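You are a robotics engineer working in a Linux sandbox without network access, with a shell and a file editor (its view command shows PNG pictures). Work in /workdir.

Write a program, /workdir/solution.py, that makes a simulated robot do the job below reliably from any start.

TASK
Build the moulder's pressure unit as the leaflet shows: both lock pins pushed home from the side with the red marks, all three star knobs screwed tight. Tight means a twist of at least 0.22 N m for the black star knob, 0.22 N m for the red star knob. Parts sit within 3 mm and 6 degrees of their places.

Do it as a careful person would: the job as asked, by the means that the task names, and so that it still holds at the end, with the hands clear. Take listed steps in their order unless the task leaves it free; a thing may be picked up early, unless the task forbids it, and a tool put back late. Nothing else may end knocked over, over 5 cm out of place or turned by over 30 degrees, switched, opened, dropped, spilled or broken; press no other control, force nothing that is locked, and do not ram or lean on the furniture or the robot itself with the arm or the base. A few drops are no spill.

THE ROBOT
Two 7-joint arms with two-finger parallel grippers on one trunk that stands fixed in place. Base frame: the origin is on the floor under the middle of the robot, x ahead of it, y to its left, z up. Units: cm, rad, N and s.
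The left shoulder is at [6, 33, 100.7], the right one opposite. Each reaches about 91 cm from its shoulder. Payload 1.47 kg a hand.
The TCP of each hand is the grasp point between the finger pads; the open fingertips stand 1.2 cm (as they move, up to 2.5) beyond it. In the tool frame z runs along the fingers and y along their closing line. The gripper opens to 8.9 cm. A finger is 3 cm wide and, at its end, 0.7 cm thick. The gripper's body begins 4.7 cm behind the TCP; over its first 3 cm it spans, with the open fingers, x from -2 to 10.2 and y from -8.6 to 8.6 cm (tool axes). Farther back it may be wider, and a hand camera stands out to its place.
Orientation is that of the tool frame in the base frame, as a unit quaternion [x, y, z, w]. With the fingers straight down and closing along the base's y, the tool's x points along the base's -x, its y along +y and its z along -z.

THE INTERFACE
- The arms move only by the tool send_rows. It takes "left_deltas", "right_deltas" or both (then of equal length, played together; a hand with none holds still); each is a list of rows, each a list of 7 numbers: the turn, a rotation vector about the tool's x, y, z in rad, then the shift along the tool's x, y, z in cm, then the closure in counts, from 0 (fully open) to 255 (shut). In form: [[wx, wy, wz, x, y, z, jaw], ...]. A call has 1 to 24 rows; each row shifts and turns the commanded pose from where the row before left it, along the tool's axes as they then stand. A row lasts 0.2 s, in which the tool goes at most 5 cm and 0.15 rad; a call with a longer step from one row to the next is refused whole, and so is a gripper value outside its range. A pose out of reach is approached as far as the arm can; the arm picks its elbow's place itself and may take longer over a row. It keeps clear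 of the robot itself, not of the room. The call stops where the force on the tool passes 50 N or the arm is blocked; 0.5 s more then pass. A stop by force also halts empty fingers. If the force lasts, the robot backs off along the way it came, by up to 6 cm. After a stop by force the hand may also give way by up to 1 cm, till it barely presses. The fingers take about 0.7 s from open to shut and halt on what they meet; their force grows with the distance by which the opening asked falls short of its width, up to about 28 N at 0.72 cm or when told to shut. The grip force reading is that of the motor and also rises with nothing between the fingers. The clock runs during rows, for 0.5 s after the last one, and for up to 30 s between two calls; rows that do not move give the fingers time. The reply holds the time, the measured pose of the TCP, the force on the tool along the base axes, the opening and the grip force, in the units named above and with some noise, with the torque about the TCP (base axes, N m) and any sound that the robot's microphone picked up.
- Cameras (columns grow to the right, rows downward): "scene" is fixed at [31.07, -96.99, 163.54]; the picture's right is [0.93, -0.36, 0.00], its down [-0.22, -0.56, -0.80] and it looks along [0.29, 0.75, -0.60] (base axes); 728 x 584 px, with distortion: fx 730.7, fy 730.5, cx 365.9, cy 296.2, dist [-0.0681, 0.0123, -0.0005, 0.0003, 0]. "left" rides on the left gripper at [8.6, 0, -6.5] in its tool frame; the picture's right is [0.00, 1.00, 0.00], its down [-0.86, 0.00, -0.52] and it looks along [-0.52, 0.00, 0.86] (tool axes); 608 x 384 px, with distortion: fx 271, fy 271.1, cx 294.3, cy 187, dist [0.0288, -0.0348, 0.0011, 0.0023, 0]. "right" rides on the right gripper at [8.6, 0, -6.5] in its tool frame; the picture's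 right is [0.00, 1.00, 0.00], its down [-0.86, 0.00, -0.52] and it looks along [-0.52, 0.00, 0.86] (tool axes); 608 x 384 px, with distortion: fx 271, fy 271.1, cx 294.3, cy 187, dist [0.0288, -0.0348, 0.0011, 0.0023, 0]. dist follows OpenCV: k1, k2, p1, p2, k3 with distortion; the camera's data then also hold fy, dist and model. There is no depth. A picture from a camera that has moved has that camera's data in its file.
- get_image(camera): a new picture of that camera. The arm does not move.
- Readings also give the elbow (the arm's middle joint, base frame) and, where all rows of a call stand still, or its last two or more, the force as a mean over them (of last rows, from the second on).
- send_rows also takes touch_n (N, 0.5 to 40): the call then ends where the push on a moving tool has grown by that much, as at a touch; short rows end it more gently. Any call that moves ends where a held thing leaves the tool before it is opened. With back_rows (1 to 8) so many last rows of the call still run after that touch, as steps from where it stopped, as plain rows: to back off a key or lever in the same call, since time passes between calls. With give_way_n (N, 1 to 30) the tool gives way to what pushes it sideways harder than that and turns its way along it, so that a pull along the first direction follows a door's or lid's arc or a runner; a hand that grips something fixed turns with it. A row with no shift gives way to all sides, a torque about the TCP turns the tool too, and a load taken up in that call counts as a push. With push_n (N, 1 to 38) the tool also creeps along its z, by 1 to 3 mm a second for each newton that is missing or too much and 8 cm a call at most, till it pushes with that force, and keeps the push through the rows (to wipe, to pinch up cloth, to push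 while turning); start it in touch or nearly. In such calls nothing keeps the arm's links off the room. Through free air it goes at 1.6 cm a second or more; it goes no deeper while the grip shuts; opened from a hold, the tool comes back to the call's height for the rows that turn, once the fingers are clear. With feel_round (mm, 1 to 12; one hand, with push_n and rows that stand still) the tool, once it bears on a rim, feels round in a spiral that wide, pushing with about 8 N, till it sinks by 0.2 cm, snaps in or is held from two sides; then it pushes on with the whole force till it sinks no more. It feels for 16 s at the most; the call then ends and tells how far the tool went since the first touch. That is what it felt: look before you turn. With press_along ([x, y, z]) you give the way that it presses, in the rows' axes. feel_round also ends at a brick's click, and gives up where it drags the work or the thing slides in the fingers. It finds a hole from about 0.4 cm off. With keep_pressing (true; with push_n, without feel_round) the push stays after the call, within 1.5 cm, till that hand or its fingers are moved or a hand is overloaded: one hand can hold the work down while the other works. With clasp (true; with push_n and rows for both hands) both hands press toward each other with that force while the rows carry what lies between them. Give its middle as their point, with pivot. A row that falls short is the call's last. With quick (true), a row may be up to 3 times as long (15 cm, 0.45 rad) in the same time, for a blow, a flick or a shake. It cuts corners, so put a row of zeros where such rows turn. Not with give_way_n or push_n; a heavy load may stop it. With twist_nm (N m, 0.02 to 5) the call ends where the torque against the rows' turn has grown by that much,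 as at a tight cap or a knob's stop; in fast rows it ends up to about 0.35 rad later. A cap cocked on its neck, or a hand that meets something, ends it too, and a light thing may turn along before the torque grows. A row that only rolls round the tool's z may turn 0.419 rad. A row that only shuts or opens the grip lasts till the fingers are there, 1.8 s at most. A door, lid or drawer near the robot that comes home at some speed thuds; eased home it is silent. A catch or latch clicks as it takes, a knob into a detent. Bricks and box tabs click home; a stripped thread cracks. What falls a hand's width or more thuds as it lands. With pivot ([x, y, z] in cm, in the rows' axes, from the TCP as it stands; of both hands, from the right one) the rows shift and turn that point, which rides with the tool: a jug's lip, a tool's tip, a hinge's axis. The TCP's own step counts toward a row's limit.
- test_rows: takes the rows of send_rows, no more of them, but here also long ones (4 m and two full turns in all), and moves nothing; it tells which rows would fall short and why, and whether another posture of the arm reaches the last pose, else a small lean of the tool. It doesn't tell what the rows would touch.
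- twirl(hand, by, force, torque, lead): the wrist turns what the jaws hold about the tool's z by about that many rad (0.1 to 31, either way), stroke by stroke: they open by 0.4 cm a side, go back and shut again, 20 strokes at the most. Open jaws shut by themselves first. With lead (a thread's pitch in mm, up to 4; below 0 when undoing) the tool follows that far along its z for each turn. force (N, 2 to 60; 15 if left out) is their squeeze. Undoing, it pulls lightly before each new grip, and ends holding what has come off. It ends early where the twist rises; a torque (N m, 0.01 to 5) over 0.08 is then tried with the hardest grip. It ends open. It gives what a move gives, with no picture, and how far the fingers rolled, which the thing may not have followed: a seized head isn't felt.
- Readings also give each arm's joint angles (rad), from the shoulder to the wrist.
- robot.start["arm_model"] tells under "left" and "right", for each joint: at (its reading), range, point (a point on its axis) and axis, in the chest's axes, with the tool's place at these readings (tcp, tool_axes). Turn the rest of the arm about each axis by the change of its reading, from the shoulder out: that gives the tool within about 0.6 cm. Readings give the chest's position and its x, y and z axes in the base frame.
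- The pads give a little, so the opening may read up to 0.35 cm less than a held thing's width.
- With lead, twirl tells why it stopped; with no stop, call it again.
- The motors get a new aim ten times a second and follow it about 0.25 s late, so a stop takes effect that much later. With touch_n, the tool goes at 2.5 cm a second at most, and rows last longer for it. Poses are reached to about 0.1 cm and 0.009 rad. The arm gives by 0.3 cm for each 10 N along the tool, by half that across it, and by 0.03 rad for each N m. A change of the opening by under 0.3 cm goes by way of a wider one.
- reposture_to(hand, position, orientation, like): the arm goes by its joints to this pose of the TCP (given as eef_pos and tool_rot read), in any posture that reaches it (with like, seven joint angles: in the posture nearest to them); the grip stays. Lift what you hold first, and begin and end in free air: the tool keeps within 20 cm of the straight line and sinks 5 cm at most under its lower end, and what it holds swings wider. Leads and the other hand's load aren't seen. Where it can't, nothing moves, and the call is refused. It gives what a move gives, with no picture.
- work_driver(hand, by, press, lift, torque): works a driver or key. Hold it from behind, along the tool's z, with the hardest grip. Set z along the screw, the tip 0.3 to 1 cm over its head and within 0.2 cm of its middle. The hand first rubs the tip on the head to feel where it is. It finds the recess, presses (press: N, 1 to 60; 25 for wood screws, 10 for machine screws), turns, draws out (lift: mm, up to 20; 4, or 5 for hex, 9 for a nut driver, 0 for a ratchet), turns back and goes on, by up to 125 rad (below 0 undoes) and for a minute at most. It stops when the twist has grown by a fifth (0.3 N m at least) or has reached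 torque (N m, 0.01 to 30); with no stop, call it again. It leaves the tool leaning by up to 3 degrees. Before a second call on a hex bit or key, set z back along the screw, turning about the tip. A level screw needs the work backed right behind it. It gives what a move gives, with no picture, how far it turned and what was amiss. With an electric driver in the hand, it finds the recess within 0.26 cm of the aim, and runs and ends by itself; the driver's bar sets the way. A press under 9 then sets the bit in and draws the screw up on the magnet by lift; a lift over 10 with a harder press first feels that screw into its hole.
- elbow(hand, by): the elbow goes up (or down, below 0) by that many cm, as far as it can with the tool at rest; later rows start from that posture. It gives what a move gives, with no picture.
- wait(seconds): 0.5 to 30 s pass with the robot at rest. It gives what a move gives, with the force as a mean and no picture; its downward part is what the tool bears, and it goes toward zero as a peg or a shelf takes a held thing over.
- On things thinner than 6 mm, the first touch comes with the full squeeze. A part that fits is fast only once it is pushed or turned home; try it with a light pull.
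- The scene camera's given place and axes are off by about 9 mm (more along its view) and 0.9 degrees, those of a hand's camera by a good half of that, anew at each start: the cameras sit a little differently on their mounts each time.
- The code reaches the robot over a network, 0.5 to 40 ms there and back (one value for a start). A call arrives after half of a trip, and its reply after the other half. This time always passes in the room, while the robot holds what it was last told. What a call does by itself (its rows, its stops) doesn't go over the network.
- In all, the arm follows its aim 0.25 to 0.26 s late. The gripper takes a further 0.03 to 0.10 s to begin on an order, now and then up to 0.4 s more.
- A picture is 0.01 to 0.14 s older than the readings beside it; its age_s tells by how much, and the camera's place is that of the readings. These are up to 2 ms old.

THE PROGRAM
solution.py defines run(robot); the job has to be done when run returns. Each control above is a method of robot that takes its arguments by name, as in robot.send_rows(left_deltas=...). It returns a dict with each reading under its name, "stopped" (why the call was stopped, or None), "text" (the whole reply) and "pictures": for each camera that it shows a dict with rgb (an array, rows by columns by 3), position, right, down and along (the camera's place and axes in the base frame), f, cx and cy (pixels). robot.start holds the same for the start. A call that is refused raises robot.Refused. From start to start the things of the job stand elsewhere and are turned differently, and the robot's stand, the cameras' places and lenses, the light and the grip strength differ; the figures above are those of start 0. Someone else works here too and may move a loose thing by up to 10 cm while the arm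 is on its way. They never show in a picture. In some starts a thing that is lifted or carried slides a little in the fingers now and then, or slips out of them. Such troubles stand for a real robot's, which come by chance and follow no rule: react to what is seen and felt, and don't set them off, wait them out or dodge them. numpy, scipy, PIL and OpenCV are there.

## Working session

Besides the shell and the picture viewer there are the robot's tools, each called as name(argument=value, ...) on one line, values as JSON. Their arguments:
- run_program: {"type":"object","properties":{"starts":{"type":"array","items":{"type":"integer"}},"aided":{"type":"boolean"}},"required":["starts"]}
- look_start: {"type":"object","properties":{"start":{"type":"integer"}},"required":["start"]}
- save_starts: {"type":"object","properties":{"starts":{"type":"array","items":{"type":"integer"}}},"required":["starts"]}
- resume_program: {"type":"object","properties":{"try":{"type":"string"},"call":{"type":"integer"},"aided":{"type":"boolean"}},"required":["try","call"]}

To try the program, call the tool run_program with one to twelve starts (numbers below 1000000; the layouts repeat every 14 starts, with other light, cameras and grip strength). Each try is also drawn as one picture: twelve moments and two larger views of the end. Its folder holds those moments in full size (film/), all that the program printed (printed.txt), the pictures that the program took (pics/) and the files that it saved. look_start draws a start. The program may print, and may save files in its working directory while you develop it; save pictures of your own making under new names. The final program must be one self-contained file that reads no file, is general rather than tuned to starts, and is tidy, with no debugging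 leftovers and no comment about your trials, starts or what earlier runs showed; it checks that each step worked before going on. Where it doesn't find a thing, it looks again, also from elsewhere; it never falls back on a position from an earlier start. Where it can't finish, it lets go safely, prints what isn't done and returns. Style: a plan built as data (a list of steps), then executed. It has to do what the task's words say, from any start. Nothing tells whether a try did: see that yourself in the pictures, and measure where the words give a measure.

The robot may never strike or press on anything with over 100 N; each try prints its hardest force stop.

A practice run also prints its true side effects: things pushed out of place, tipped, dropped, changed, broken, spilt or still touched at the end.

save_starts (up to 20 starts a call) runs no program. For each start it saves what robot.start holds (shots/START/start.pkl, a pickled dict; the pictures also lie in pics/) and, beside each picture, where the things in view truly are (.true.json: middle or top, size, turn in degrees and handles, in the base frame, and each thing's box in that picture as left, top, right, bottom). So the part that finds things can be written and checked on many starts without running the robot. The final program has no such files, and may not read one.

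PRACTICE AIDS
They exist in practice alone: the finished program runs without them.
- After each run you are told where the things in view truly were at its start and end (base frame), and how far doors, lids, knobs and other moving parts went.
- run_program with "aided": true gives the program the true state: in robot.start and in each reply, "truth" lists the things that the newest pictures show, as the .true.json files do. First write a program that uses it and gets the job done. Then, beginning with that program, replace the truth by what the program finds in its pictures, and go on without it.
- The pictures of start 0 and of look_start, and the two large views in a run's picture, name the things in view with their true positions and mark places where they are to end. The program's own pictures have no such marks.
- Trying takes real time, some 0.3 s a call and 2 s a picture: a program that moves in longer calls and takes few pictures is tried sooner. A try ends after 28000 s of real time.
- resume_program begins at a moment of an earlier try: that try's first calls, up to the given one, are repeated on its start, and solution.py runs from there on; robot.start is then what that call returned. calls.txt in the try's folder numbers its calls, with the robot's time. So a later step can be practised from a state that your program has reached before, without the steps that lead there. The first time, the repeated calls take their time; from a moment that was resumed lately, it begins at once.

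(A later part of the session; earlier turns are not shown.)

```bash
cd /workdir; cat src/g_planner.py
```

```text
# ---------------------------------------------------------------- choosing grips and paths

RELEASE_GAP, STAND_OFF = 1.0, 6.0
HANDY, LEAST_ROOM, GRAZE = 2.5, 0.35, 0.1
COST = operator.attrgetter("cost")
STROKE = 5.2
ASIDE = (0, -0.7, 0.7, -1.1, 1.1)


@dataclass(eq=False)
class Grips:
    """Ways to hold a part across one width: tool poses in the part's frame, and what speaks against each.
    The fingers come to the part opened by gap."""
    width: float
    poses: np.ndarray
    costs: np.ndarray
    gap: float = 1.8


def grips(width, closing, centres, depths, alongs=(0,), rolls=(0,), spins=(0,), cost=0.0, gap=1.8):
    """All leans of the fingers round some points of a part; deep and square grips near the first point cost least."""
    poses, costs = [], []
    for spin, centre, roll, tilt, depth, along in itertools.product(spins, centres, rolls, range(-180, 180, 10), depths, alongs):
        lean = turn(Z, spin) @ frame(centre, X if closing[2] else -Z, closing) @ turn(X, roll) @ turn(Y, tilt)
        poses.append(lean @ shift(along, 0, depth - tip_reach(width)))
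        shallow = (depths[0] - depth) / max(depths[0], 0.5)
        costs.append(cost + 0.5 * shallow + 0.4 * along ** 2 + abs(roll) / 15 + 0.1 * math.dist(centre, centres[0]))
    return Grips(width, np.array(poses), np.array(costs), gap)


def on_axis(*heights):
    return [(0, 0, z) for z in heights]


def bar_grips(offsets, most_strain):
    """The bar may lie at the edge of reach, so the fingers may be rolled round it and bite with their corners.
    It swings unless they bear on enough of it, near its middle."""
    poses, costs = [], []
    for x, roll, tilt, bite in itertools.product(offsets, range(-21, 22, 3), range(-50, 51, 10), (1.4, 1.0, 0.85, 0.7, 0.6, 0.5)):
        (sin_roll, sin_tilt), (cos_roll, cos_tilt) = np.abs(np.sin(np.radians([roll, tilt]))), np.cos(np.radians([roll, tilt]))
        strain = (abs(x) + 0.5) * max(sin_tilt * cos_tilt / bite, 1 / 3)
        if strain < most_strain:
            sink = (bite - 0.5 + 1.65 * sin_roll) / cos_roll - 1.5 * sin_tilt
            lean = frame((x, 0, 0.5), -Z, Y) @ turn(X, roll) @ shift(np.clip(tilt / 25, -1, 1), 0, sink) @ turn(Y, tilt)
            poses.append(lean @ shift(z=-tip_reach(3.3)))
            costs.append(2 / bite - 2.4 + 1.2 * strain + abs(roll) / 30)
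    return Grips(3.3, np.array(poses), np.array(costs), 1.1)


def usual_grips(kind):
    if kind is UPRIGHT:
        return [grips(width, closing, on_axis(6.0), (1.3, 0.6), ASIDE[:3]) for width, closing in ((1.8, X), (2.6, Y))]
    if kind is PIN:
        return [grips(1.4, Y, on_axis(0.6), (0.9, 0.6, 0.35), ASIDE)]
    if kind is GUIDE:
        return [grips(1.6, X, [(0, y, 1.6) for y in (0, -2, 2, -3, 3, -4, 4)], (1.2, 0.7, 0.3), rolls=(0, -10, 10))]
    if kind is PLATE:
        return [grips(2.37, Y, on_axis(3.0), (0.9, 0.5, 0.2), ASIDE[:3], spins=range(0, 180, 15))]
    if kind is SLEEVE:
        return [grips(1.8, Y, on_axis(1.5), (1.0, 0.6, 0.3), ASIDE)]
    if kind is BAR:
        return [bar_grips((0, -1, 1, -2, 2), 1.3)]
    if kind is WASHER:
        return [grips(2.6, Y, on_axis(0.25), (0.6, 0.35, 0.15, 0.03), ASIDE)]
    return [grips(4.15, Y, on_axis(2.0), (1.2, 0.7, 0.4), (0, -0.5, 0.5)), grips(2.0, Y, on_axis(0.6), (0.7, 0.4), ASIDE[1:], cost=0.5)]


def other_grips(kind):
    """Grips for a part that lies awkwardly."""
    if kind is UPRIGHT:
        return [grips(width, closing, on_axis(5, 6.3, 3.5, 2, 1), (1.0, 0.5, 0.1), ASIDE) for width, closing in ((1.8, X), (2.6, Y))]
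    if kind is PIN:
        return [grips(0.56, Y, on_axis(2.9, 3.7, 4.5), (0.6, 0.3, 0.15), ASIDE, cost=1),
                *(grips(5.3, closing, on_axis(2.65), (0.6, 0.25), ASIDE[:3], cost=1) for closing in (Z, -Z))]
    if kind is GUIDE:
        return [grips(2.18, Z, [(0, y, 1.09) for y in (0, -2, 2, -3.5, 3.5, -4.7, 4.7, -5.7, 5.7)], (0.6, 0.2, -0.2, -0.5))]
    if kind is PLATE:
        return [grips(0.75, Y, on_axis(6.5, 7.5), (1.2, 0.6), spins=range(0, 180, 15), cost=1)]
    if kind is SLEEVE:
        return [grips(SLEEVE_LENGTH, Z, on_axis(SLEEVE_LENGTH / 2), (0.7, 0.3), ASIDE[:3], cost=1)]
    if kind is WASHER:
        return [grips(2.6, Y, on_axis(0.25), (0.1, 0), (-1.3, 1.3), cost=1)]
    return [bar_grips((-3, 3, -4, 4), 1.7)] if kind is BAR else []


@functools.cache
def grips_for(kind):
    """The usual grips; then, at more cost, the others, and all of them with the fingers barely open."""
    usual, other = usual_grips(kind), other_grips(kind)
    return usual + [replace(g, costs=g.costs + 1.5) for g in other] + [replace(g, costs=g.costs + 2.5, gap=0.6) for g in usual + other]


@functools.cache
def pushes():
    """Tool poses, in a pin's frame, in which the shut fingers touch its head from behind with their foremost edge.
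    They touch it low, lest they ride over it and tip it."""
    poses, costs = [], []
    for spin, lean, low in itertools.product((0, 90, 180, 270), (-40, -30, -20, -10, *range(0, 61, 5)), (0.35, 0.15, -0.05)):
        edge = shift(x=-low) @ frame((0, 0, 0), -X, Y) @ turn(Y, lean)
        poses.append(edge @ shift(-0.8 if spin % 180 else -1.5, 0, -tip_reach(0)) @ turn(Z, spin))
        costs.append(2 * (0.35 - low) + abs(lean - 15) / 40 + 2 * (lean < 0))
    return Grips(0.1, np.array(poses), np.array(costs), 0.0)


@functools.cache
def hand_points(opening, corners_only=False):
    """Points on the hand, and the room that each should keep: the more, the farther from the fingertips, and most
    before the lens."""
    shapes = (finger_shape(opening), 0.6), (housing_shape(), 1.2)
    signs = np.array([[1, 1, 1], [1, -1, 1], [-1, 1, 1], [-1, -1, 1]])
    points = np.vstack([(s.centres[~s.round, None] + s.halves[~s.round, None] * signs).reshape(-1, 3) if corners_only
                        else s.skin(spacing) for s, spacing in shapes])
    wanted = np.interp(-points[:, 2], [-1, 0, 4.7, 12, 24], [0.45, 0.5, 1.2, 1.5, 3.0])
    return np.vstack([points, apply(CAMERA, 0.5 * Z)]), np.append(wanted, 6.0)


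def backed(tool, distance):
    return tool @ shift(z=-distance)


def cheapest(rough, exact, most=100, best=(np.inf, None)):
    """The cost and result of the best choice; exact(index) gives both, and a cost no lower than the rough one."""
    for index in np.argsort(rough)[:most]:
        if rough[index] >= best[0]:
            break
        best = min(best, exact(index), key=FIRST)
    return best


@dataclass
class Carry:
    """How an arm takes a part (grip: the tool in the part's frame) and how its tool stands when the part is home."""
    cost: float
    arm: Arm
    part: Body
    grips: Grips
    grip: np.ndarray
    goal: np.ndarray


@dataclass
class Leg:
    """A carry on a part's way, to its own seat or to a stopover; with no stop, the part is dragged or shoved."""
    cost: float
    stop: Seat
    carry: Carry


class Planner:
    def __init__(self, scene):
        self.scene = scene
        self.picks = {}

    def room(self, tools, opening, skip=None, load=None, extra=0.0):
        """The least room round the hand and its load at the tool poses, as a share of what they should keep."""
        points, wanted = hand_points(round(opening, 1))
        if load is not None:
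            points = np.vstack([points, apply(load.local, load.kind.skin)])
            wanted = np.pad(wanted, (0, len(load.kind.skin)), constant_values=1.0)
        return (self.scene.distance(apply_each(np.reshape(tools, (-1, 4, 4)), points) + GRAZE * Z, skip) / (wanted + extra)).min()

    def awkwardness(self, arm, tools, width, gap):
        """What speaks against each tool pose: its lean, the arm's stretch, and things near the hand."""
        flat = tools.reshape(-1, 4, 4)
        lift, roll = np.degrees(np.arcsin(flat[:, 2, :2].clip(-1, 1))).T
        spare = arm.spare_reach(flat)
        wrist = angle_between(np.cross(Z, flat[:, :3, 1]), (flat[:, :3, 3] - arm.shoulder) * [1, 1, 0])
        costs = ((lift - 20) / 35) ** 2 + (roll / 25) ** 2 + (np.maximum(4 - spare, 0) / 4) ** 2 + (wrist / 160) ** 4
        possible = np.flatnonzero((flat[:, 2, 2] < -0.3) & (spare > 0.5) & (np.abs(roll) < 40))
        points, wanted = hand_points(round(width + gap, 1), True)
        points = apply_each(flat[possible], points + (tip_reach(width) - tip_reach(width + gap)) * Z)
        room = (self.scene.distance(points + GRAZE * Z) / wanted).min(1)
        result = np.full(len(flat), np.inf)
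        result[possible] = costs[possible] + np.where(room < LEAST_ROOM, np.inf, np.maximum(0, 1 - room))
        result[possible] += 0.15 * self.scene.behind_board(points).max(1)
        return result.reshape(tools.shape[:-2])

    def best_pose(self, arm, tools, rough, width, gap, path, part=None, most=6):
        """The cost and index of the best tool pose that the arm reaches, and can come to or leave along a path of
        shifts with the fingers at width, and along its z with the fingers opened by gap. Strikes out poses that fail."""
        def exact(index):
            tool = tools[index]
            holding = [moved(tool, offset) for offset in (np.zeros(3), *path)]
            leaving = [backed(tool, share * STAND_OFF) for share in (0, 0.25, 0.6, 1)]
            room = self.room(leaving, width + gap)
            if room < LEAST_ROOM or self.room(holding, width, part) < 0 or not arm.solve([tool, holding[-1], leaving[-1]])[1].all():
                rough[index] = np.inf
            return rough[index] + 0.6 * max(0, 0.9 - room), index

        return cheapest(rough, exact, most)

    def seat_poses(self, seat):
        """The poses in which a part is let go at a seat, and shifts back from there along its way."""
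        place, way = self.scene.locate(seat)
        return place @ seat.kind.alike, [-share * (seat.depth + 1 - seat.short) * way for share in (0.5, 1)]

    def pick_costs(self, arm, part, choices):
        """The tool poses of some grips on a part as it lies, by grip and by like turn, and what speaks against each."""
        key = arm, choices, part.local.tobytes()
        if key not in self.picks:
            level = frame(part.local[:3, 3], part.local[:3, 2], np.cross(Z, part.local[:3, 2]) + 0.05 * Y)
            tools = (level if part.kind.round else part.local) @ part.kind.alike @ choices.poses[:, None]
            self.picks[key] = tools, self.awkwardness(arm, tools, choices.width, choices.gap)
        return self.picks[key]

    def carry(self, arms, part, seat, limit=np.inf):
        """The best way to bring a part to a seat in one grip, at less cost than the limit; or None."""
        (homes, path), best = self.seat_poses(seat), (limit, None)
        for choices, arm in itertools.product(grips_for(part.kind), arms):
            if choices.costs.min() >= best[0]:
                continue
            (picks, pick_costs), places = self.pick_costs(arm, part, choices), homes @ choices.poses[:, None]
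            usable = choices.costs + pick_costs.min(1) < best[0]
            place_costs = np.full(places.shape[:2], np.inf)
            with self.scene.without(part):
                place_costs[usable] = self.awkwardness(arm, places[usable], choices.width, RELEASE_GAP)

            def exact(g):
                pick_cost, i = self.best_pose(arm, picks[g], pick_costs[g], choices.width, choices.gap, [2 * Z], part)
                if i is not None:
                    with self.scene.without(part):
                        place_cost, j = self.best_pose(arm, places[g], place_costs[g], choices.width, RELEASE_GAP, path)
                    if j is not None:
                        cost = choices.costs[g] + pick_cost + place_cost
                        return cost, Carry(cost, arm, part, choices, inverse(part.local) @ picks[g, i], places[g, j])
                return np.inf, None

            best = cheapest(choices.costs + pick_costs.min(1) + place_costs.min(1), exact, best=best)
        return best[1]

    def goal(self, arm, seat):
        """The best tool pose in which the part in the hand is at a seat, or None."""
        homes, path = self.seat_poses(seat)
        tools = homes @ inverse(arm.held.local)
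        rough = self.awkwardness(arm, tools, arm.held_width, RELEASE_GAP)
        index = self.best_pose(arm, tools, rough, arm.held_width, RELEASE_GAP, path)[1]
        return None if index is None else tools[index]

    def push(self, arms, pin, seat):
        """The best way to push a pin home with shut fingers, or None."""
        home, way = pin.parent.pose_in() @ seat.home, self.scene.locate(seat)[1]
        choices, found = pushes(), []
        path = [-back * way for back in (1.5, seat.short + 1.5)]
        tools = (home @ PIN.alike @ choices.poses[:, None]).reshape(-1, 4, 4)
        for arm in arms:
            with self.scene.without(pin):
                rough = self.awkwardness(arm, tools, choices.width, 0) + np.repeat(choices.costs, len(PIN.alike))
                cost, index = self.best_pose(arm, tools, rough, choices.width, 0, path, most=48)
            if index is not None:
                found.append(Carry(cost, arm, pin, choices, inverse(home) @ tools[index], tools[index]))
        return min(found, key=COST, default=None)

    def over_knob(self, arms, centre):
        """The arm and tool pose, as upright as can be, from which a knob's star can be turned far."""
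        for tilt in range(0, 19, 3):
            tools = [backed(leaning(centre, arm.bearing(centre), tilt), tip_reach(4.15) - 1.0) for arm in arms]
            spare = [arm.spare_reach(np.array([tool, backed(tool, STAND_OFF)])).min() for arm, tool in zip(arms, tools)]
            if max(spare) > 0.7:
                return arms[np.argmax(spare)], tools[np.argmax(spare)] @ turn(Z, -np.degrees(STROKE / 2))
        raise Trouble("the knob is out of reach")

    def free_seats(self, arms, part):
        """Seats on the board with room for the part and a hand: a list for each way of lying and spot. The handiest
        come first, then those that both arms reach."""
        kind, board = part.kind, self.scene.board.local
        skins = {body: apply(inverse(board) @ body.pose_in(), body.kind.skin) for body in self.scene.bodies if body is not part}
        things = KDTree(np.vstack([*skins.values(), BOARD.skin[BOARD.skin[:, 2] > 0]])[:, :2])
        spots = np.stack(np.meshgrid(np.arange(-36, 37, 2.0), np.arange(-12, 13, 2.0), [0]), -1).reshape(-1, 3)
        places, by_bed = apply(board, spots), KDTree(skins[self.scene.one(BED)]).query(spots)[0]
        stretch = np.abs([np.linalg.norm((places - arm.shoulder)[:, :2], axis=1) - 62 for arm in arms])
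        far = np.linalg.norm(places - part.pose_in()[:3, 3], axis=1)
        rough = 0.2 * stretch.min(0) + 0.1 * stretch.max(0) + np.maximum(0, 9 - by_bed) + 0.05 * far
        for rest in kind.rests:
            lays = np.array([turn(Z, yaw) @ kind.lying(rest) for yaw in range(0, rest[2], 45)])
            outlines = spots[:, None, None, :2] + apply_each(lays, spread_out(kind.skin, 40))[..., :2]
            free = things.query(outlines)[0].min(2)
            costs = rough[:, None] + np.where(free > 1, 3 * np.maximum(0, 4 - free), np.inf)
            for _ in range(4):
                best = costs.min(1).argmin()
                yield [Seat(kind, BOARD, moved(lay, spots[best]), 0, lean=lean)
                       for lay in lays[costs[best] < costs[best].min() + 5] for lean in kind.leans]
                costs += np.where(np.linalg.norm(spots - spots[best], axis=1) < 8, np.inf, 0.2 * stretch.max(0))[:, None]

    def onward_cost(self, arms, part, lay, seat, limit):
        """What the carry to a seat would cost if the part lay otherwise."""
        lay, part.local = part.local, lay
        carry = self.carry(arms, part, seat, limit)
        part.local = lay
        return carry.cost if carry else np.inf

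    def drags(self, arms, bar, seat):
        """Legs that draw the bar lengthwise by its leading end, to where its middle is easier to hold."""
        ends, top = bar_grips((-11.5, -10, 10, 11.5), 9), BAR.skin[BAR.skin[:, 2] > 0.9]
        tools = (bar.local @ BAR.alike @ ends.poses[:, None]).reshape(-1, 4, 4)
        for arm, slide in itertools.product(arms, (-16, -12, -8, 8, 12, 16)):
            offset = slide * bar.local[:3, 0] * [1, 1, 0]
            if self.scene.distance(apply(bar.local, top) + offset + 0.15 * Z, bar).min() > 0.9:
                rough = self.awkwardness(arm, tools, ends.width, ends.gap) + np.repeat(ends.costs, len(BAR.alike))
                rough[(tools - bar.local)[:, :3, 3] @ offset < 0] = np.inf
                cost, index = self.best_pose(arm, tools, rough, ends.width, ends.gap, [offset / 2, offset], bar, 200)
                if index is not None:
                    onward = self.onward_cost(arms, bar, moved(bar.local, offset - 0.3 * Z), seat, np.inf)
                    carry = Carry(cost, arm, bar, ends, inverse(bar.local) @ tools[index], moved(tools[index], offset))
                    yield Leg(onward + 0.2 * cost - 1.5, None, carry)

    def shove(self, arms, part):
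        """The best way to push a part with shut fingers to where it has more room, or None."""
        scene, choices, skin = self.scene, pushes(), apply(part.local, part.kind.skin)
        things = np.vstack([apply(body.pose_in(), body.kind.skin) for body in scene.bodies if body is not part])
        things = KDTree(things[things[:, 2] > skin[:, 2].min() + 0.3, :2])
        lengthwise = np.linalg.svd((skin - skin.mean(0))[:, :2], full_matrices=False)[2][0]
        angles = np.r_[yaw_of(scene.one(BED).local) + np.arange(0, 360, 30),
                       np.degrees(math.atan2(*lengthwise[::-1])) + np.arange(0, 360, 90)]
        offsets = np.array([length * heading(angle) for angle in angles for length in (2, 4, 7)])

        def drawback(offset):
            end = skin.mean(0) + offset
            track = skin + np.linspace(0, 1, 12)[1:, None, None] * offset + 0.3 * Z
            if scene.distance(track, part).min() < -0.15 or end[0] < min(WORKSPACE[0, 0] + 7, skin[:, 0].mean()):
                return np.inf
            room = np.minimum(things.query((skin + offset)[:, :2])[0], 3)
            stretch = min(np.linalg.norm((end - arm.shoulder)[:2]) for arm in arms)
            return 12 - 2 * room.mean() - 2 * room.min() + 0.1 * np.linalg.norm(offset) + 0.5 * max(0, stretch - 68)

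        rough = np.array([drawback(offset) for offset in offsets])

        def exact(index):
            way = unit(offsets[index])
            across, found = np.cross(way, Z), []
            strip = skin[np.abs((skin - skin.mean(0)) @ across) < 0.8]
            rear = strip[strip @ way < (strip @ way).min() + 0.3].mean(0)
            starts = [frame(rear - back * way + aside * across, way, across) @ turn(Z, roll)
                      for back, aside, roll in itertools.product((0.6, 1.2), (0, -0.6, 0.6), (0, -20, 20))]
            tools = (np.array(starts)[:, None] @ choices.poses).reshape(-1, 4, 4)
            path = [share * (offsets[index] + 0.8 * way) for share in (0.25, 0.5, 0.75, 1)]
            for arm in arms:
                costs = self.awkwardness(arm, tools, choices.width, 0) + np.tile(choices.costs, len(starts))
                cost, i = self.best_pose(arm, tools, costs, choices.width, 0, path, part, 30)
                if i is not None:
                    cost = rough[index] + 0.3 * cost
                    found.append((cost, Carry(cost, arm, part, choices, inverse(part.local) @ tools[i], moved(tools[i], path[-1]))))
            return min(found, key=FIRST, default=(np.inf, None))

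        return cheapest(rough, exact, 24)[1]

    def stopovers(self, arms, part, seat, limit):
        """Legs that carry a part to a free spot, to be taken anew from there; the handiest first."""
        for stops in self.free_seats(arms, part):
            carries = {stop: carry for stop in stops if (carry := self.carry(arms, part, stop, limit + 1))}
            for stop, carry in sorted(carries.items(), key=lambda item: item[1].cost):
                onward = self.onward_cost(arms, part, self.scene.board.local @ stop.home, seat, min(limit, 2 * HANDY))
                yield Leg(max(onward, carry.cost - 1), stop, carry)

    def next_leg(self, arms, parts, seat):
        """The best next leg for one of the parts on its way to a seat."""
        self.picks.clear()
        direct = min(filter(None, (self.carry(arms, part, seat) for part in parts)), key=COST, default=None)
        part, best = (direct.part, Leg(direct.cost - 1.5, seat, direct)) if direct else (parts[0], Leg(np.inf, None, None))
        if best.cost > HANDY and part.kind is BAR:
            best = min([best, *self.drags(arms, part, seat)], key=COST)
        detours = itertools.islice(self.stopovers(arms, part, seat, best.cost), 16)
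        while best.cost > HANDY + 0.5 * (best.stop is not seat) and (leg := next(detours, None)):
            best = min(best, leg, key=COST) if best.carry else leg
        best.carry = best.carry or self.shove(arms, part)
        if best.carry is None:
            raise Trouble(f"there is no way to take the {part.kind.name}")
        return best

    def raised(self, arm, tool, rise, like=None):
        """A reachable pose so far above the tool, drawn back as far as is needed; and its joint angles."""
        inward = unit((arm.shoulder - tool[:3, 3]) * [1, 1, 0])
        tools = np.array([moved(tool, rise * Z + back * inward) for back in np.linspace(0, 0.8 * rise, 7)])
        joints, reached = arm.solve(tools, like)
        depth = self.scene.behind_board(apply_each(tools, hand_points(FULL_OPENING, True)[0])).max(1)
        index = np.argmin(np.where(reached, depth + 0.01 * np.arange(7), np.inf))
        return (tools[index], joints[index]) if reached.any() else None

    def route(self, arm, target):
        """A pose to rise to, and a pose with its joint angles to swing to from there, above the target."""
        rises = (0, 3, 6, 10, 14, 19)
        starts = [self.raised(arm, arm.aim, rise, arm.joints) for rise in rises]
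        ends = [self.raised(arm, target, rise) for rise in rises]
        floor = BOARD_TOP + (3.0 if arm.held else 7.0)
        for a, b in sorted(itertools.product(range(len(rises)), repeat=2), key=sum):
            if starts[a] and ends[b]:
                path = arm.forward(np.linspace(starts[a][1], ends[b][1], 30))[0]
                low = apply_each(path, hand_points(round(arm.opening, 1), True)[0])[..., 2].min()
                if low > floor and all(self.room(part, arm.opening, load=arm.held, extra=1.8) > 1 for part in (path[[0, -1]], path)):
                    return starts[a][0], *ends[b]
        raise Trouble(f"the {arm.side} arm has no free path")

    def viewpoints(self, arm, point):
        """Tool poses from which the camera sees a point from different sides."""
        found = []
        for bearing, tilt in ((0, 12), (-65, 35), (65, 35), (0, 52), (-35, 48), (35, 48)):
            lean = leaning((0, 0, 0), arm.bearing(point) + bearing, tilt)
            camera = lean @ CAMERA
            tools = np.array([moved(lean, point - distance * camera[:3, 2] - camera[:3, 3]) for distance in (27, 29, 32)])
            found += [tool for tool in tools[arm.solve(tools)[1]] if self.room(tool, FULL_OPENING, extra=2.0) > 1][:1]
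        return found
```

```bash
cd /workdir; cat src/h_job.py | head -420
```

```text
# ---------------------------------------------------------------- the work

SURVEY_Y = {"left": (42, 14), "right": (-30, -6)}
SNUG, TIGHT = 0.12, 0.32
KNOB_OPEN, KNOB_LIGHT = 5.4, 3.95
TRIES = 5
CARRY_STAGE = 10.0
PECKS = [(0, 0), (0, 0), *(radius * heading(angle)[:2] for radius in (0.15, 0.3) for angle in (0, 180, 60, 240, 120, 300))]


class Job:
    def __init__(self, robot):
        link = Link(robot)
        self.arms = [Arm(link, side) for side in ("left", "right")]
        self.scene = Scene()
        self.planner = Planner(self.scene)
        self.seated, self.last_seen = {}, {}

    # Getting about

    def nearest_first(self, point):
        return sorted(self.arms, key=lambda arm: np.linalg.norm(arm.shoulder - point))

    def go(self, arm, target):
        distance, angle = gap(arm.aim, target)
        if np.linalg.norm((target - arm.aim)[:2, 3]) > 2.5 or distance > 6 or angle > 15:
            top, over, joints = self.planner.route(arm, target)
            if gap(arm.aim, top)[0] > 0.1:
                arm.move(top, pace=1.5)
            stages = int(gap(arm.aim, over)[0] / CARRY_STAGE) + 1 if arm.held else 1
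            for posture in np.linspace(arm.joints, joints, stages + 1)[1:-1]:
                arm.swing(arm.forward(posture)[0][0], posture)
            arm.swing(over, joints)
        if max(gap(arm.aim, target)) > 0.02 and arm.creep(target, pace=1.0):
            raise Trouble(f"the {arm.side} hand met something on its way")

    def park(self, arm):
        if gap(arm.aim, arm.rest)[0] > 3:
            self.go(arm, arm.rest)

    def travel(self, arm, target):
        for other in self.arms:
            if other is not arm:
                self.park(other)
        self.go(arm, target)

    # Looking

    def view_from(self, arm, tool):
        self.travel(arm, tool)
        return arm.look()

    def survey(self, arm):
        """Views of the arm's half of the table."""
        outer, inner = SURVEY_Y[arm.side]
        arm.set_opening(FULL_OPENING)
        for x, y, tilt in ((57, outer, 35), (57, inner, 35), (68, inner, 45), (68, outer, 45)):
            lean = leaning((0, 0, 0), 0, tilt)
            yield self.view_from(arm, moved(lean, (x, y, 107) - (lean @ CAMERA)[:3, 3]))

    def views_of(self, arm, point, count):
        """Views of a point from different sides."""
        for tool in self.planner.viewpoints(arm, point)[:count]:
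            yield self.view_from(arm, tool)

    def take_stock(self):
        """Find the bed, how the cameras sit, the board and the parts."""
        scene, overview, close, pad = self.scene, [], [], None
        scene.bodies.clear()
        for arm in self.arms:
            arm.camera.local = CAMERA
            overview += self.survey(arm)
            pad = pad or scene.find_pad(overview)
            close += self.views_of(arm, pad.local[:3, 3] + BED_TOP * Z, 4)
        scene.bodies.append(scene.calibrate(overview + close, pad))
        scene.find_board(overview)
        scene.add_parts(overview)

    def lose(self, part):
        self.scene.bodies.remove(part)
        self.seated = {seat: other for seat, other in self.seated.items() if other is not part}
        self.last_seen[part.kind] = part.pose_in()

    def look_for(self, seat):
        """Find a missing part: round where it was last seen, then all over the table. It may be in its seat."""
        kind, host = seat.kind, self.scene.one(seat.host)
        last = self.last_seen.get(kind, host.pose_in())
        spot = np.r_[last[:2, 3], BOARD_TOP + 1]
        arms = self.nearest_first(spot)
        arms[0].set_opening(FULL_OPENING)
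        expected = [host.pose_in() @ seat.drawn_out(out) for out in np.arange(0, seat.depth, 0.8)]
        expected += [self.scene.board.local @ T for T in kind.holders]
        views, found, rating = [], None, 0
        for more in (self.views_of(arms[0], spot, 3), *map(self.survey, arms)):
            views += more
            self.scene.keep_up(views)
            found, rating = self.scene.search(kind, views, expected, favour=0)
            if LIKELY < rating < SURE:
                views += self.views_of(self.nearest_first(found.local[:3, 3])[0], apply(found.local, kind.shape.middle), 3)
                found, rating = self.scene.search(kind, views, [found.local], favour=0)
            if rating > CREDIBLE:
                break
        if rating < LIKELY:
            raise Trouble(f"a {kind.name} is nowhere to be seen")
        self.scene.bodies.append(found)
        out = seat.standing_out(inverse(host.pose_in()) @ found.local)
        if out is not None and out < seat.stays + SEATED:
            self.seated[seat] = found
            found.attach(host)

    def refind(self, part, view):
        """Fit a lying part to a close view; it may have been moved."""
        self.lose(part)
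        found, rating = self.scene.search(part.kind, [view], [part.local], near=part.local[:3, 3], rounds=1)
        if rating < CREDIBLE:
            raise Trouble(f"the {part.kind.name} is not where it was")
        part.local = found.local
        self.scene.keep_up([view])
        self.scene.bodies.append(part)

    def sight_unit(self, arm):
        view = arm.look()
        if self.scene.track_unit(view) < 0.3:
            self.scene.find_unit(list(self.views_of(arm, self.scene.one(BED).local[:3, 3], 3)))
            raise Trouble("the unit had to be found anew")
        return view

    def inspect(self, arm, seat, out):
        """Measure from pictures how far the part in a seat, thought to stand out by so much, does so."""
        part, measured = self.seated[seat], None
        part.local = expected = part.kind.nearest_like(seat.drawn_out(out), part.local)
        point = apply(part.pose_in(), part.kind.shape.centres[0])
        others = sorted(self.planner.viewpoints(arm, point), key=lambda tool: -self.scene.showing(part, (tool @ CAMERA)[:3, 3]))
        here = [arm.aim] if gap(arm.aim, part.pose_in())[0] < 18 else []
        for tool in here + others[:3]:
            self.travel(arm, tool)
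            view = self.sight_unit(arm)
            part.local = expected
            found = seat.standing_out(part.local) if self.scene.track_placed(view, part, seat) > 0.4 else None
            part.local = expected = part.kind.nearest_like(expected, part.local)
            measured = measured if found is None else found
            if found is not None and abs(found - out) < SEATED:
                self.scene.track_unit(view)
                return found
        if measured is None:
            self.lose(part)
            raise Trouble(f"the {part.kind.name} is not seen in its place")
        part.local = moved(expected, (out - measured) * seat.way)
        return measured

    # Handling

    def approach(self, carry):
        """Bring the fingers to a part; returns the tool pose aimed at, or None if things lie otherwise than planned."""
        arm, part, kind, planned = carry.arm, carry.part, carry.part.kind, carry.part.local
        arm.set_opening(carry.grips.width + carry.grips.gap)
        self.refind(part, self.view_from(arm, backed(planned @ carry.grip, STAND_OFF)))
        distance, angle = kind.misfit(part.local, planned)
        target = kind.nearest_like(part.local, planned) @ carry.grip
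        if distance > 0.6 or angle > 8 or self.planner.room([target, backed(target, 3)], arm.opening, part) < -0.2:
            return None
        arm.creep(backed(target, 3), pace=1.0) or arm.creep(backed(target, 2), target)
        if gap(arm.tool, target)[0] > 0.35:
            raise Trouble(f"the fingers met something by the {kind.name}")
        return target

    def pick(self, carry):
        """Take hold of a part; returns False if things lie otherwise than planned."""
        arm, part, target = carry.arm, carry.part, self.approach(carry)
        if target is None:
            return False
        arm.set_opening(0)
        if abs(arm.opening - carry.grips.width) > 0.4:
            self.lose(part)
            raise Trouble(f"the fingers missed the {part.kind.name}")
        slid = (inverse(arm.tool) @ target)[:3, 3] * [1, 0, 1]
        part.parent, part.local = arm, moved(inverse(target) @ part.local, slid)
        arm.held, arm.held_width = part, arm.opening
        return True

    def check_hold(self, arm):
        if abs(arm.opening - arm.held_width) > 0.5:
            raise Trouble(f"the {arm.held.kind.name} slipped from the fingers")

    def line_up(self, arm, seat, goal, doubtful):
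        """Hold the part before its seat, and correct the goal from pictures till they agree with it."""
        part = arm.held
        for _ in range(5):
            ready = moved(goal, -(seat.depth - seat.short + 1.2) * self.scene.locate(seat)[1])
            high, low = ((self.planner.raised(arm, ready, rise) or [ready])[0] for rise in (6, 2))
            above = self.view_from(arm, high)
            self.go(arm, low)
            self.check_hold(arm)
            view = arm.look() if seat.host is BOARD else self.sight_unit(arm)
            self.scene.track_held(view.against(above), part, doubtful)
            home = part.kind.nearest_like(self.scene.locate(seat)[0], goal @ part.local)
            distance, angle = gap(goal @ part.local, home)
            goal = home @ inverse(part.local)
            if distance < 0.3 and angle < 2:
                return goal
            if distance > 1 or angle > 6:
                goal = self.planner.goal(arm, seat)
            if goal is None:
                break
        raise Trouble(f"the {part.kind.name} cannot be lined up as it is held")

    def press_in(self, arm, seat, goal):
        """Bring the part in by touch; returns whether it went in, and draws it back if not."""
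        way, depth = self.scene.locate(seat)[1], seat.depth - seat.short
        beyond = 0.0 if seat.short else 0.4

        def left():
            return (goal - arm.tool)[:3, 3] @ way

        if not arm.creep(moved(goal, -(depth + 0.5) * way), touch=4):
            arm.creep(moved(goal, -(depth + 0.2) * way), moved(goal, beyond * way), pace=0.25, touch=4)
        if seat.host is not BOARD and left() > 0.2:
            arm.creep(moved(arm.tool, 0.6 * way), pace=0.1, touch=8)
            if 0.2 < left() < depth - 0.5:
                arm.creep(moved(arm.tool, (left() + beyond) * way), pace=0.2, touch=10)
        self.check_hold(arm)
        if seat.host is BOARD or left() < 0.3:
            return True
        arm.move(moved(arm.tool, (left() - depth - 1.2) * way), pace=0.5)
        return False

    def release(self, arm):
        part, arm.held = arm.held, None
        part.attach(None)
        arm.set_opening(arm.held_width + RELEASE_GAP)
        arm.move(backed(arm.aim, 1.5), backed(arm.aim, STAND_OFF), pace=1.5)
        return part

    def deliver(self, arm, seat, goal):
        """Put the part in the hand into a seat and let go."""
        for number, (ahead, aside) in enumerate(PECKS):
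            goal = self.line_up(arm, seat, goal, doubtful=number == 3)
            across = frame((0, 0, 0), self.scene.locate(seat)[1], goal[:3, 1])
            if self.press_in(arm, seat, moved(goal, apply(across, (ahead, aside, 0)))):
                part = self.release(arm)
                if seat.lean:
                    part.local = part.kind.nearest_like(self.scene.board.local @ seat.home, part.local)
                return part
        self.set_aside(arm)
        raise Trouble(f"the {seat.kind.name} does not go in")

    def set_aside(self, arm):
        """Lay what the hand holds on a free spot, or else on what is under it."""
        for stop in itertools.chain.from_iterable(self.planner.free_seats([arm], arm.held)):
            goal = self.planner.goal(arm, stop)
            if goal is not None:
                return self.deliver(arm, stop, goal)
        arm.creep(moved(arm.tool, (TABLE_TOP - arm.tool[2, 3]) * Z), touch=4)
        return self.lose(self.release(arm))

    def take_up(self, carry):
        taken = self.pick(carry)
        if taken:
            carry.arm.move(moved(carry.arm.aim, 2 * Z), pace=0.5)
        return taken

    def drag(self, carry):
        """Draw a part along by one end, and let that end down."""
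        arm, offset = carry.arm, (carry.goal - carry.part.local @ carry.grip)[:3, 3]
        if self.pick(carry):
            arm.creep(moved(arm.tool, 0.2 * Z), moved(arm.tool, 0.2 * Z + offset), touch=8)
            arm.creep(moved(arm.tool, -1.3 * Z), pace=0.2, touch=3)
            self.lose(self.release(arm))

    def shove(self, carry):
        """Push a part along with shut fingers."""
        arm, offset = carry.arm, (carry.goal - carry.part.local @ carry.grip)[:3, 3]
        if self.approach(carry) is not None:
            self.lose(carry.part)
            arm.creep(moved(arm.tool, offset), touch=6)
            arm.move(moved(arm.tool, -0.5 * unit(offset)))
            arm.move(backed(arm.aim, STAND_OFF), pace=1.5)

    def prepare(self, seat):
        """Have a part lie so that one carry brings it to the seat; returns that carry, or None if it is there."""
        kind, scene = seat.kind, self.scene
        for _ in range(10):
            for arm in self.arms:
                if arm.held:
                    self.set_aside(arm)
            if not scene.loose(kind) or kind in self.last_seen and sum(body.kind is kind for body in scene.bodies) < kind.count:
                self.look_for(seat)
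            if seat in self.seated:
                return None
            leg = self.planner.next_leg(self.arms, [*filter(scene.is_on_bed, scene.loose(kind))] or scene.loose(kind), seat)
            if leg.stop is seat:
                return leg.carry
            if leg.carry.grips is pushes():
                self.shove(leg.carry)
            elif leg.stop is None:
                self.drag(leg.carry)
            elif self.take_up(leg.carry):
                self.deliver(leg.carry.arm, leg.stop, leg.carry.goal)
        raise Trouble(f"there is no way to bring the {kind.name} to its place")

    def fetch(self, seat):
        """Get a part for the seat into a hand; returns the arm and its goal, or None if a part is there."""
        for arm in self.arms:
            if arm.held and arm.held.kind is seat.kind and (goal := self.planner.goal(arm, seat)) is not None:
                return arm, goal
        for _ in range(4):
            carry = self.prepare(seat)
            if carry is None or self.take_up(carry):
                return carry and (carry.arm, carry.goal)
        raise Trouble(f"the {seat.kind.name} does not lie as it seemed to")

    # The steps

    def fit_part(self, seat):
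        fetched = None if seat in self.seated else self.fetch(seat)
        if fetched:
            arm, goal = fetched
            part = self.seated[seat] = self.deliver(arm, seat, goal)
            part.attach(self.scene.one(seat.host))
            if self.inspect(arm, seat, seat.stays) > seat.stays + SEATED and seat.kind is not PIN:
                self.lose(part)
                raise Trouble(f"the {part.kind.name} is stuck on its way")

    def push_pin(self, seat, push):
        """Push a pin with shut fingers; returns how far it then stands out by feel. A pin's head sags, so that its
        tip may catch on the far wall: the fingers rise as they push."""
        arm, out = push.arm, max(seat.standing_out(self.seated[seat].local) or 0, 0)
        arm.set_opening(0)
        self.travel(arm, backed(moved(push.goal, -(out + 1) * self.scene.locate(seat)[1]), STAND_OFF))
        self.sight_unit(arm)
        goal, way = self.scene.one(BED).local @ seat.home @ push.grip, self.scene.locate(seat)[1]
        arm.creep(moved(goal, -(out + 1) * way), pace=1.0)
        if gap(arm.tool, moved(goal, -(out + 1) * way))[0] > 0.35:
            raise Trouble("the fingers met something by the pin")
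        for aside in (0, 0.25, -0.25, 0):
            low, high = moved(goal, -(out + 0.3) * way - 0.2 * Z), moved(goal, (0.8 - out) * way + 0.2 * Z + aside * np.cross(way, Z))
            if not arm.creep(low, high, pace=0.15, touch=8) and out > 0.3:
                arm.creep(moved(goal, 0.5 * way), pace=0.15, touch=8)
            out = (goal - arm.tool)[:3, 3] @ way
            arm.move(moved(arm.tool, -0.6 * way))
            if out < 0.35:
                break
        arm.move(backed(arm.aim, STAND_OFF), pace=1.5)
        return max(out - 0.1, 0)

    def lock(self, seat):
        """Put a pin in, and push it with shut fingers till it is seen to be home."""
        self.fit_part(seat)
        pin = self.seated[seat]
        out = seat.standing_out(pin.local)
        if out is None or out < SEATED:
            out = self.inspect(self.nearest_first(pin.pose_in()[:3, 3])[0], seat, 0)
        for _ in range(2):
            if out > SEATED / 2 and (push := self.planner.push(self.arms, pin, seat)):
                out = self.inspect(push.arm, seat, self.push_pin(seat, push))
        if out > SEATED:
            raise Trouble("the pin is not home")

    def run_down(self, arm, start, thread):
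        """Turn a knob with light strokes down so much thread, till it is snug."""
        sunk, advance = 0.0, PITCH * STROKE / (2 * np.pi)
        for _ in range(12):
            arm.set_opening(KNOB_LIGHT)
            snug = arm.roll(STROKE, 0.4, advance, twist_nm=SNUG)
            sunk = min(sunk + advance, thread)
            arm.set_opening(KNOB_OPEN)
            arm.roll_back(moved(start, -sunk * Z))
            if snug:
                return

    def tighten(self, arm):
        """Turn a knob in small steps with a hard grip till it resists enough; returns whether it did."""
        free = arm.twist()
        arm.set_opening(0)
        twist = 0.0
        for _ in range(40):
            arm.roll(0.05 if twist > 0.15 else 0.1, 0.03)
            twist = arm.twist() - free
            if twist > TIGHT:
                break
        arm.set_opening(KNOB_OPEN)
        return twist > TIGHT

    def fasten(self, seat):
        """Put a knob on its stud and screw it tight."""
        self.fit_part(seat)
        knob = self.seated[seat]
        arm, start = self.planner.over_knob(self.arms, apply(knob.pose_in(), 2 * Z))
        arm.set_opening(KNOB_OPEN)
        self.travel(arm, backed(start, STAND_OFF))
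        before = knob.pose_in()
        self.sight_unit(arm)
        start = moved(start, (knob.pose_in() - before)[:3, 3])
        if arm.creep(backed(start, 2.5), pace=1.0) or arm.creep(backed(start, 2.0), start):
            raise Trouble("the fingers met something by the knob")
        self.run_down(arm, start, KNOB_THREAD + min(seat.standing_out(knob.local) or 0, 0))
        tight = self.tighten(arm)
        arm.move(backed(arm.aim, STAND_OFF), pace=1.5)
        if self.inspect(arm, seat, -KNOB_THREAD) > SEATED - KNOB_THREAD or not tight:
            raise Trouble(f"the {knob.kind.name} is not tight")

    def recover(self):
        """After trouble: note what has left the fingers, and draw empty hands back."""
        self.arms[0].link.call("wait", seconds=1.0)
        for arm in self.arms:
            if arm.held and abs(arm.opening - arm.held_width) > 0.5:
                print(f"The {arm.held.kind.name} has left the fingers.")
                self.lose(arm.held)
                arm.held = None
            if not arm.held and self.planner.room(arm.tool, arm.opening, extra=2.0) < 1:
                arm.set_opening(min(arm.opening + RELEASE_GAP, FULL_OPENING))
                arm.follow(backed(arm.aim, STAND_OFF), pace=1.0)

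    def attempt(self, step):
        for number in range(TRIES):
            try:
                if number:
                    self.recover()
                step.action(self, *step.arguments)
```

```bash
cd /workdir; sed -n 420,481p src/h_job.py; cat src/d_arm.py
```

```text
                step.action(self, *step.arguments)
                return True
            except Exception as trouble:
                print(f"{step.name}: {trouble}")
        return False

    def withdraw(self):
        for arm in self.arms:
            try:
                self.recover()
                if arm.held:
                    self.set_aside(arm)
                self.park(arm)
            except Trouble as trouble:
                print(f"The {arm.side} hand is not clear: {trouble}")


# ---------------------------------------------------------------- the plan


@dataclass
class Step:
    name: str
    action: object
    arguments: tuple = ()


def steps(name, action, seats):
    return [Step(name if len(seats) == 1 else f"{name} {number + 1}", action, (seat,)) for number, seat in enumerate(seats)]


ENDS = (SOCKET_X, -SOCKET_X)
STUD_ABOVE_BAR = UPRIGHT_TOP - SHOULDER
PIN_SEATS = [Seat(PIN, BED, shift(x, -SOCKET_FACE - PIN_HEAD, PIN_HEIGHT) @ turn(X, -90), PIN_LENGTH - PIN_HEAD, 1.7, Y) for x in ENDS]
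BAR_SEAT = Seat(BAR, BED, shift(z=BED_TOP + SHOULDER), STUD_ABOVE_BAR)
PLAN = [
    Step("look over the table", Job.take_stock),
    Step("lay the bridge bar ready", Job.prepare, (BAR_SEAT,)),
    *steps("stand upright", Job.fit_part, [Seat(UPRIGHT, BED, shift(x, 0, BED_TOP), SOCKET_TOP - BED_TOP) for x in ENDS]),
    *steps("push in lock pin", Job.lock, PIN_SEATS),
    *steps("put on side guide", Job.fit_part, [Seat(GUIDE, BED, shift(x, 0, BED_TOP), DOWEL_TOP - BED_TOP) for x in (DOWEL_X, -DOWEL_X)]),
    *steps("lay in the pressure plate", Job.fit_part, [Seat(PLATE, BED, shift(z=PLATE_HEIGHT), 0.6)]),
    *steps("put on the gap sleeve", Job.fit_part, [Seat(SLEEVE, PLATE, shift(z=BOSS_TOP), PLATE_TOP - BOSS_TOP)]),
    *steps("put on the bridge bar", Job.fit_part, [BAR_SEAT]),
    *steps("put on washer", Job.fit_part,
           [Seat(WASHER, BAR, shift(x, 0, BAR_THICKNESS), STUD_ABOVE_BAR - BAR_THICKNESS, 0.5) for x in ENDS]),
    *steps("screw on black star knob", Job.fasten,
           [Seat(BLACK_KNOB, BAR, shift(x, 0, STUD_ABOVE_BAR - KNOB_LEAD_IN), KNOB_LEAD_IN) for x in ENDS]),
    *steps("screw on the red star knob", Job.fasten, [Seat(RED_KNOB, BAR, shift(z=BAR_THICKNESS + KNOB_THREAD), KNOB_LEAD_IN)]),
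    *steps("check lock pin", Job.lock, PIN_SEATS),
]


def run(robot):
    job = Job(robot)
    for number, step in enumerate(PLAN):
        if not job.attempt(step):
            print("Not done:", "; ".join(later.name for later in PLAN[number:]))
            break
    else:
        print("The pressure unit is built.")
    job.withdraw()
# ---------------------------------------------------------------- arms

FULL_OPENING = 8.9
SHUT = 255


class Trouble(Exception):
    """A step did not go as meant."""


def tip_reach(opening):
    """How far the fingertips stand beyond the TCP."""
    return np.sqrt(5.5 ** 2 - (np.minimum(opening, FULL_OPENING) / 2 - 0.9) ** 2) - 3.0


def jaw_for(opening):
    return float(np.interp(opening, [0, 0.57, 1.18, 2.61, 4.67, 6.78, FULL_OPENING], [SHUT, 240, 220, 180, 120, 60, 0]))


def finger_shape(opening):
    """The fingers and their links, in the tool's frame."""
    s, tip, half = Shape(), tip_reach(opening), opening / 2
    knee_y, knee_z = np.interp(opening, [0, FULL_OPENING], [6.1, 8.7]), np.interp(opening, [0, FULL_OPENING], [-4.9, -7.8])
    spans = [(3.0, half, half + 0.75, tip), (3.0, half, half + 1.6, tip - 1.7)]
    for share in (0.33, 0.66, 1.0):
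        spans.append((3.6, half, half + 1.6 + share * (knee_y - half - 1.6), tip - 3.6 + share * (knee_z - tip + 4.6)))
    for (width, inner, outer, end), side in itertools.product(spans, (-1, 1)):
        s.solid((width, outer - inner), end - 3.5, end, (0, side * (inner + outer) / 2))
    return s


def housing_shape():
    """The gripper's body with its camera, and the wrist, in the tool's frame."""
    s = Shape().solid((4.0, 10.2), -7.7, -4.7).solid((7.4, 10.2), -11, -7.7).solid((2.3, 3.8), -13.6, -9.4, (-4.55, 0))
    s.solid((3.9, 6.0), -10, -4.7, (8.45, 0)).solid((4.0, 3.0), -13, -8.5, (5.5, 0))
    return s.solid((9, 9), -24, -11, is_round=True).solid((13, 13), -36, -24, is_round=True)


def leaning(position, towards, tilt):
    """A tool pose with the camera towards a heading and the fingers leaning that way from straight down."""
    a = np.radians(tilt)
    return frame(position, np.sin(a) * heading(towards) - np.cos(a) * Z, heading(towards - 90))


class Link:
    """The robot together with its latest readings."""

    def __init__(self, robot):
        self.robot = robot
        self.readings = dict(robot.start)

    def call(self, control, **arguments):
        try:
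            reply = getattr(self.robot, control)(**arguments)
        except self.robot.Refused as refusal:
            raise Trouble(f"{control} was refused: {refusal}") from refusal
        self.readings.update(reply)
        return reply


class Arm:
    def __init__(self, link, side):
        self.link, self.side = link, side
        self.sign = 1 if side == "left" else -1
        model, chest = link.readings["arm_model"][side], np.array(link.readings["chest position"])
        self.zero = np.array(model["at"])
        self.low, self.high = (np.array(model["range"]) + [0.12, -0.12]).T
        self.low[3] = 0.55
        self.points, self.axes = np.array(model["point"]) + chest, unit(model["axis"])
        self.home = pose(np.array(model["tcp"]) + chest, Rotation.from_matrix(np.array(model["tool_axes"]).T).as_matrix())
        self.shoulder = self.points[0]
        self.span = np.linalg.norm(self.forward(self.low)[1][0, 5] - self.shoulder)
        wrist = apply(inverse(self.home), self.points[5])
        self.wrist_aside, self.wrist_back = np.hypot(*wrist[:2]), -wrist[2]
        self.aim = self.tool
        self.jaw = jaw_for(self.opening)
        self.camera = Body(None, CAMERA, self)
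        self.board_colours = []
        self.held, self.held_width = None, 0.0
        self.rest = leaning((42, 44 * self.sign, 104), 0, 10)

    def reading(self, name):
        return np.array(self.link.readings[f"{self.side}_{name}"], float)

    @property
    def tool(self):
        return pose(self.reading("eef_pos"), Rotation.from_quat(self.reading("tool_rot")).as_matrix())

    @property
    def opening(self):
        return float(self.reading("opening"))

    @property
    def joints(self):
        return self.reading("joint angles")

    def pose_in(self, view=None):
        return view.tool if view is not None and view.arm is self else self.tool

    def bearing(self, position):
        return np.degrees(np.arctan2(position[1] - self.shoulder[1], position[0] - self.shoulder[0]))

    def spare_reach(self, tools):
        """How much farther the arm could stretch at each tool pose."""
        x, y, z = np.einsum("nij,ni->jn", tools[:, :3, :3], self.shoulder - tools[:, :3, 3])
        return self.span - np.hypot(np.hypot(x, y) - self.wrist_aside, z + self.wrist_back)

    def forward(self, joints):
        """Tool poses, and the points and axes of the joints, for rows of joint angles."""
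        change = np.atleast_2d(joints) - self.zero
        T = np.tile(np.eye(4), (len(change), 1, 1))
        points, axes = np.empty((2, len(change), 7, 3))
        for j, (point, axis) in enumerate(zip(self.points, self.axes)):
            points[:, j], axes[:, j] = T[:, :3, :3] @ point + T[:, :3, 3], T[:, :3, :3] @ axis
            K, angle = skew(axis), change[:, j, None, None]
            T[:, :3, :3] = T[:, :3, :3] @ (np.eye(3) + np.sin(angle) * K + (1 - np.cos(angle)) * K @ K)
            T[:, :3, 3] = points[:, j] - T[:, :3, :3] @ point
        return T @ self.home, points, axes

    def elbow_up(self, tools):
        """Rough joint angles for tool poses."""
        wrist = tools[:, :3, 3] - 12 * tools[:, :3, 2] - self.shoulder
        joints = np.tile([0, 0.4, 0, 1.4, 0, 1.3, 0], (len(tools), 1))
        joints[:, 0] = np.arctan2(wrist[:, 1], wrist[:, 0]) * self.axes[0, 2]
        T, _, axes = self.forward(joints)
        swing = unit(np.cross(tools[:, :3, 2], T[:, :3, 2])) * np.radians(angle_between(tools[:, :3, 2], T[:, :3, 2]))[:, None]
        wanted = Rotation.from_rotvec(swing).apply(tools[:, :3, 0])
        joints[:, 6] = np.arctan2((np.cross(T[:, :3, 0], wanted) * axes[:, 6]).sum(1), (T[:, :3, 0] * wanted).sum(1))
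        return joints

    def solve(self, tools, like=None):
        """Joint angles for tool poses, like the given ones or with the elbow up; and whether each pose is reached."""
        tools = np.reshape(tools, (-1, 4, 4))
        joints = self.elbow_up(tools) if like is None else np.tile(like, (len(tools), 1))
        miss, busy = np.zeros(len(tools)), np.arange(len(tools))
        for _ in range(30):
            joints = np.clip(joints, self.low, self.high)
            T, points, axes = self.forward(joints[busy])
            error = np.hstack([20 * rotation_vector(tools[busy, :3, :3] @ T[:, :3, :3].transpose(0, 2, 1)),
                               tools[busy, :3, 3] - T[:, :3, 3]])
            J = np.concatenate([20 * axes, np.cross(axes, T[:, None, :3, 3] - points)], 2)
            urge = (J @ error[..., None])[..., 0]
            J[((joints[busy] <= self.low) & (urge < 0)) | ((joints[busy] >= self.high) & (urge > 0))] = 0
            step = (J @ np.linalg.solve(J.transpose(0, 2, 1) @ J + 3 * np.eye(6), error[..., None]))[..., 0]
            joints[busy] += step / np.maximum(1, np.abs(step).max(1, keepdims=True) / 0.4)
            miss[busy] = np.linalg.norm(error, axis=1)
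            busy = busy[miss[busy] > 0.02]
            if not len(busy):
                break
        return np.clip(joints, self.low, self.high), miss < 0.05

    def send(self, steps, **options):
        """Play rows made of these steps; returns why the robot stopped early, or None."""
        for first in range(0, len(steps), 24):
            batch = steps[first:first + 24]
            reply = self.link.call("send_rows", **{f"{self.side}_deltas": [[*map(float, step), self.jaw] for step in batch]}, **options)
            for step in batch:
                self.aim = self.aim @ nudge(step)
            if reply["stopped"] or gap(self.aim, self.tool)[0] > 1.5:
                self.aim = self.tool
                return reply["stopped"] or "the hand fell short"
        return None

    def follow(self, *targets, pace=3.0, **options):
        """Go along straight lines through the targets, by pace cm a row."""
        steps, here = [], self.aim
        for target in targets:
            distance, angle = gap(here, target)
            count = int(max(1, np.ceil(distance / pace), np.ceil(angle / 7.5)))
            way = [blend(here, target, k / count) for k in range(count + 1)]
            steps += [step_of(inverse(a) @ b) for a, b in zip(way, way[1:])]
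            here = target
        return self.send(steps, **options)

    def move(self, *targets, **options):
        stopped = self.follow(*targets, **options)
        if stopped:
            raise Trouble(f"the {self.side} hand was stopped: {stopped}")

    def creep(self, *targets, pace=0.5, touch=6.0):
        """Go gently through the targets, making up for the joints' lag; returns whether the hand met something."""
        lag = self.aim @ inverse(self.tool)
        return self.follow(*[lag @ target for target in targets], pace=pace, touch_n=touch) is not None

    def roll(self, angle, pace, advance=0.0, **options):
        """Turn about the tool's z and advance along it; returns why the robot stopped early, or None."""
        count = int(np.ceil(abs(angle) / pace))
        return self.send([np.array([0, 0, angle, 0, 0, advance]) / count] * count, **options)

    def roll_back(self, target):
        """Go to a pose that differs from the present one by less than a turn backward about the tool's z."""
        angle = (np.radians(yaw_of(inverse(self.aim) @ target)) - 0.3) % (2 * np.pi) - 2 * np.pi + 0.3
        self.roll(angle, 0.4)
        self.move(target)

    def twist(self):
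        """The torque about the vertical on the hand at rest."""
        self.link.call("wait", seconds=0.5)
        return self.reading("moment")[2]

    def swing(self, target, joints):
        """Go by the joints to the target, in the given posture; by rows along the same path if that is refused."""
        try:
            reply = self.link.call("reposture_to", hand=self.side, position=target[:3, 3].tolist(), like=joints.tolist(),
                                   orientation=Rotation.from_matrix(target[:3, :3]).as_quat().tolist())
        except Trouble:
            return self.move(*self.forward(np.linspace(self.joints, joints, 13)[1:-1])[0], target)
        self.aim = self.tool if reply["stopped"] else target
        if reply["stopped"] or gap(self.tool, target)[0] > 1.5:
            raise Trouble(f"the {self.side} arm did not get through: {reply['stopped']}")

    def set_opening(self, opening):
        if self.jaw != jaw_for(opening):
            self.jaw = jaw_for(opening)
            self.send([np.zeros(6)])

    def look(self):
        self.link.call("wait", seconds=0.5)
        return View(self.link.call("get_image", camera=self.side)["pictures"][self.side], self)
```

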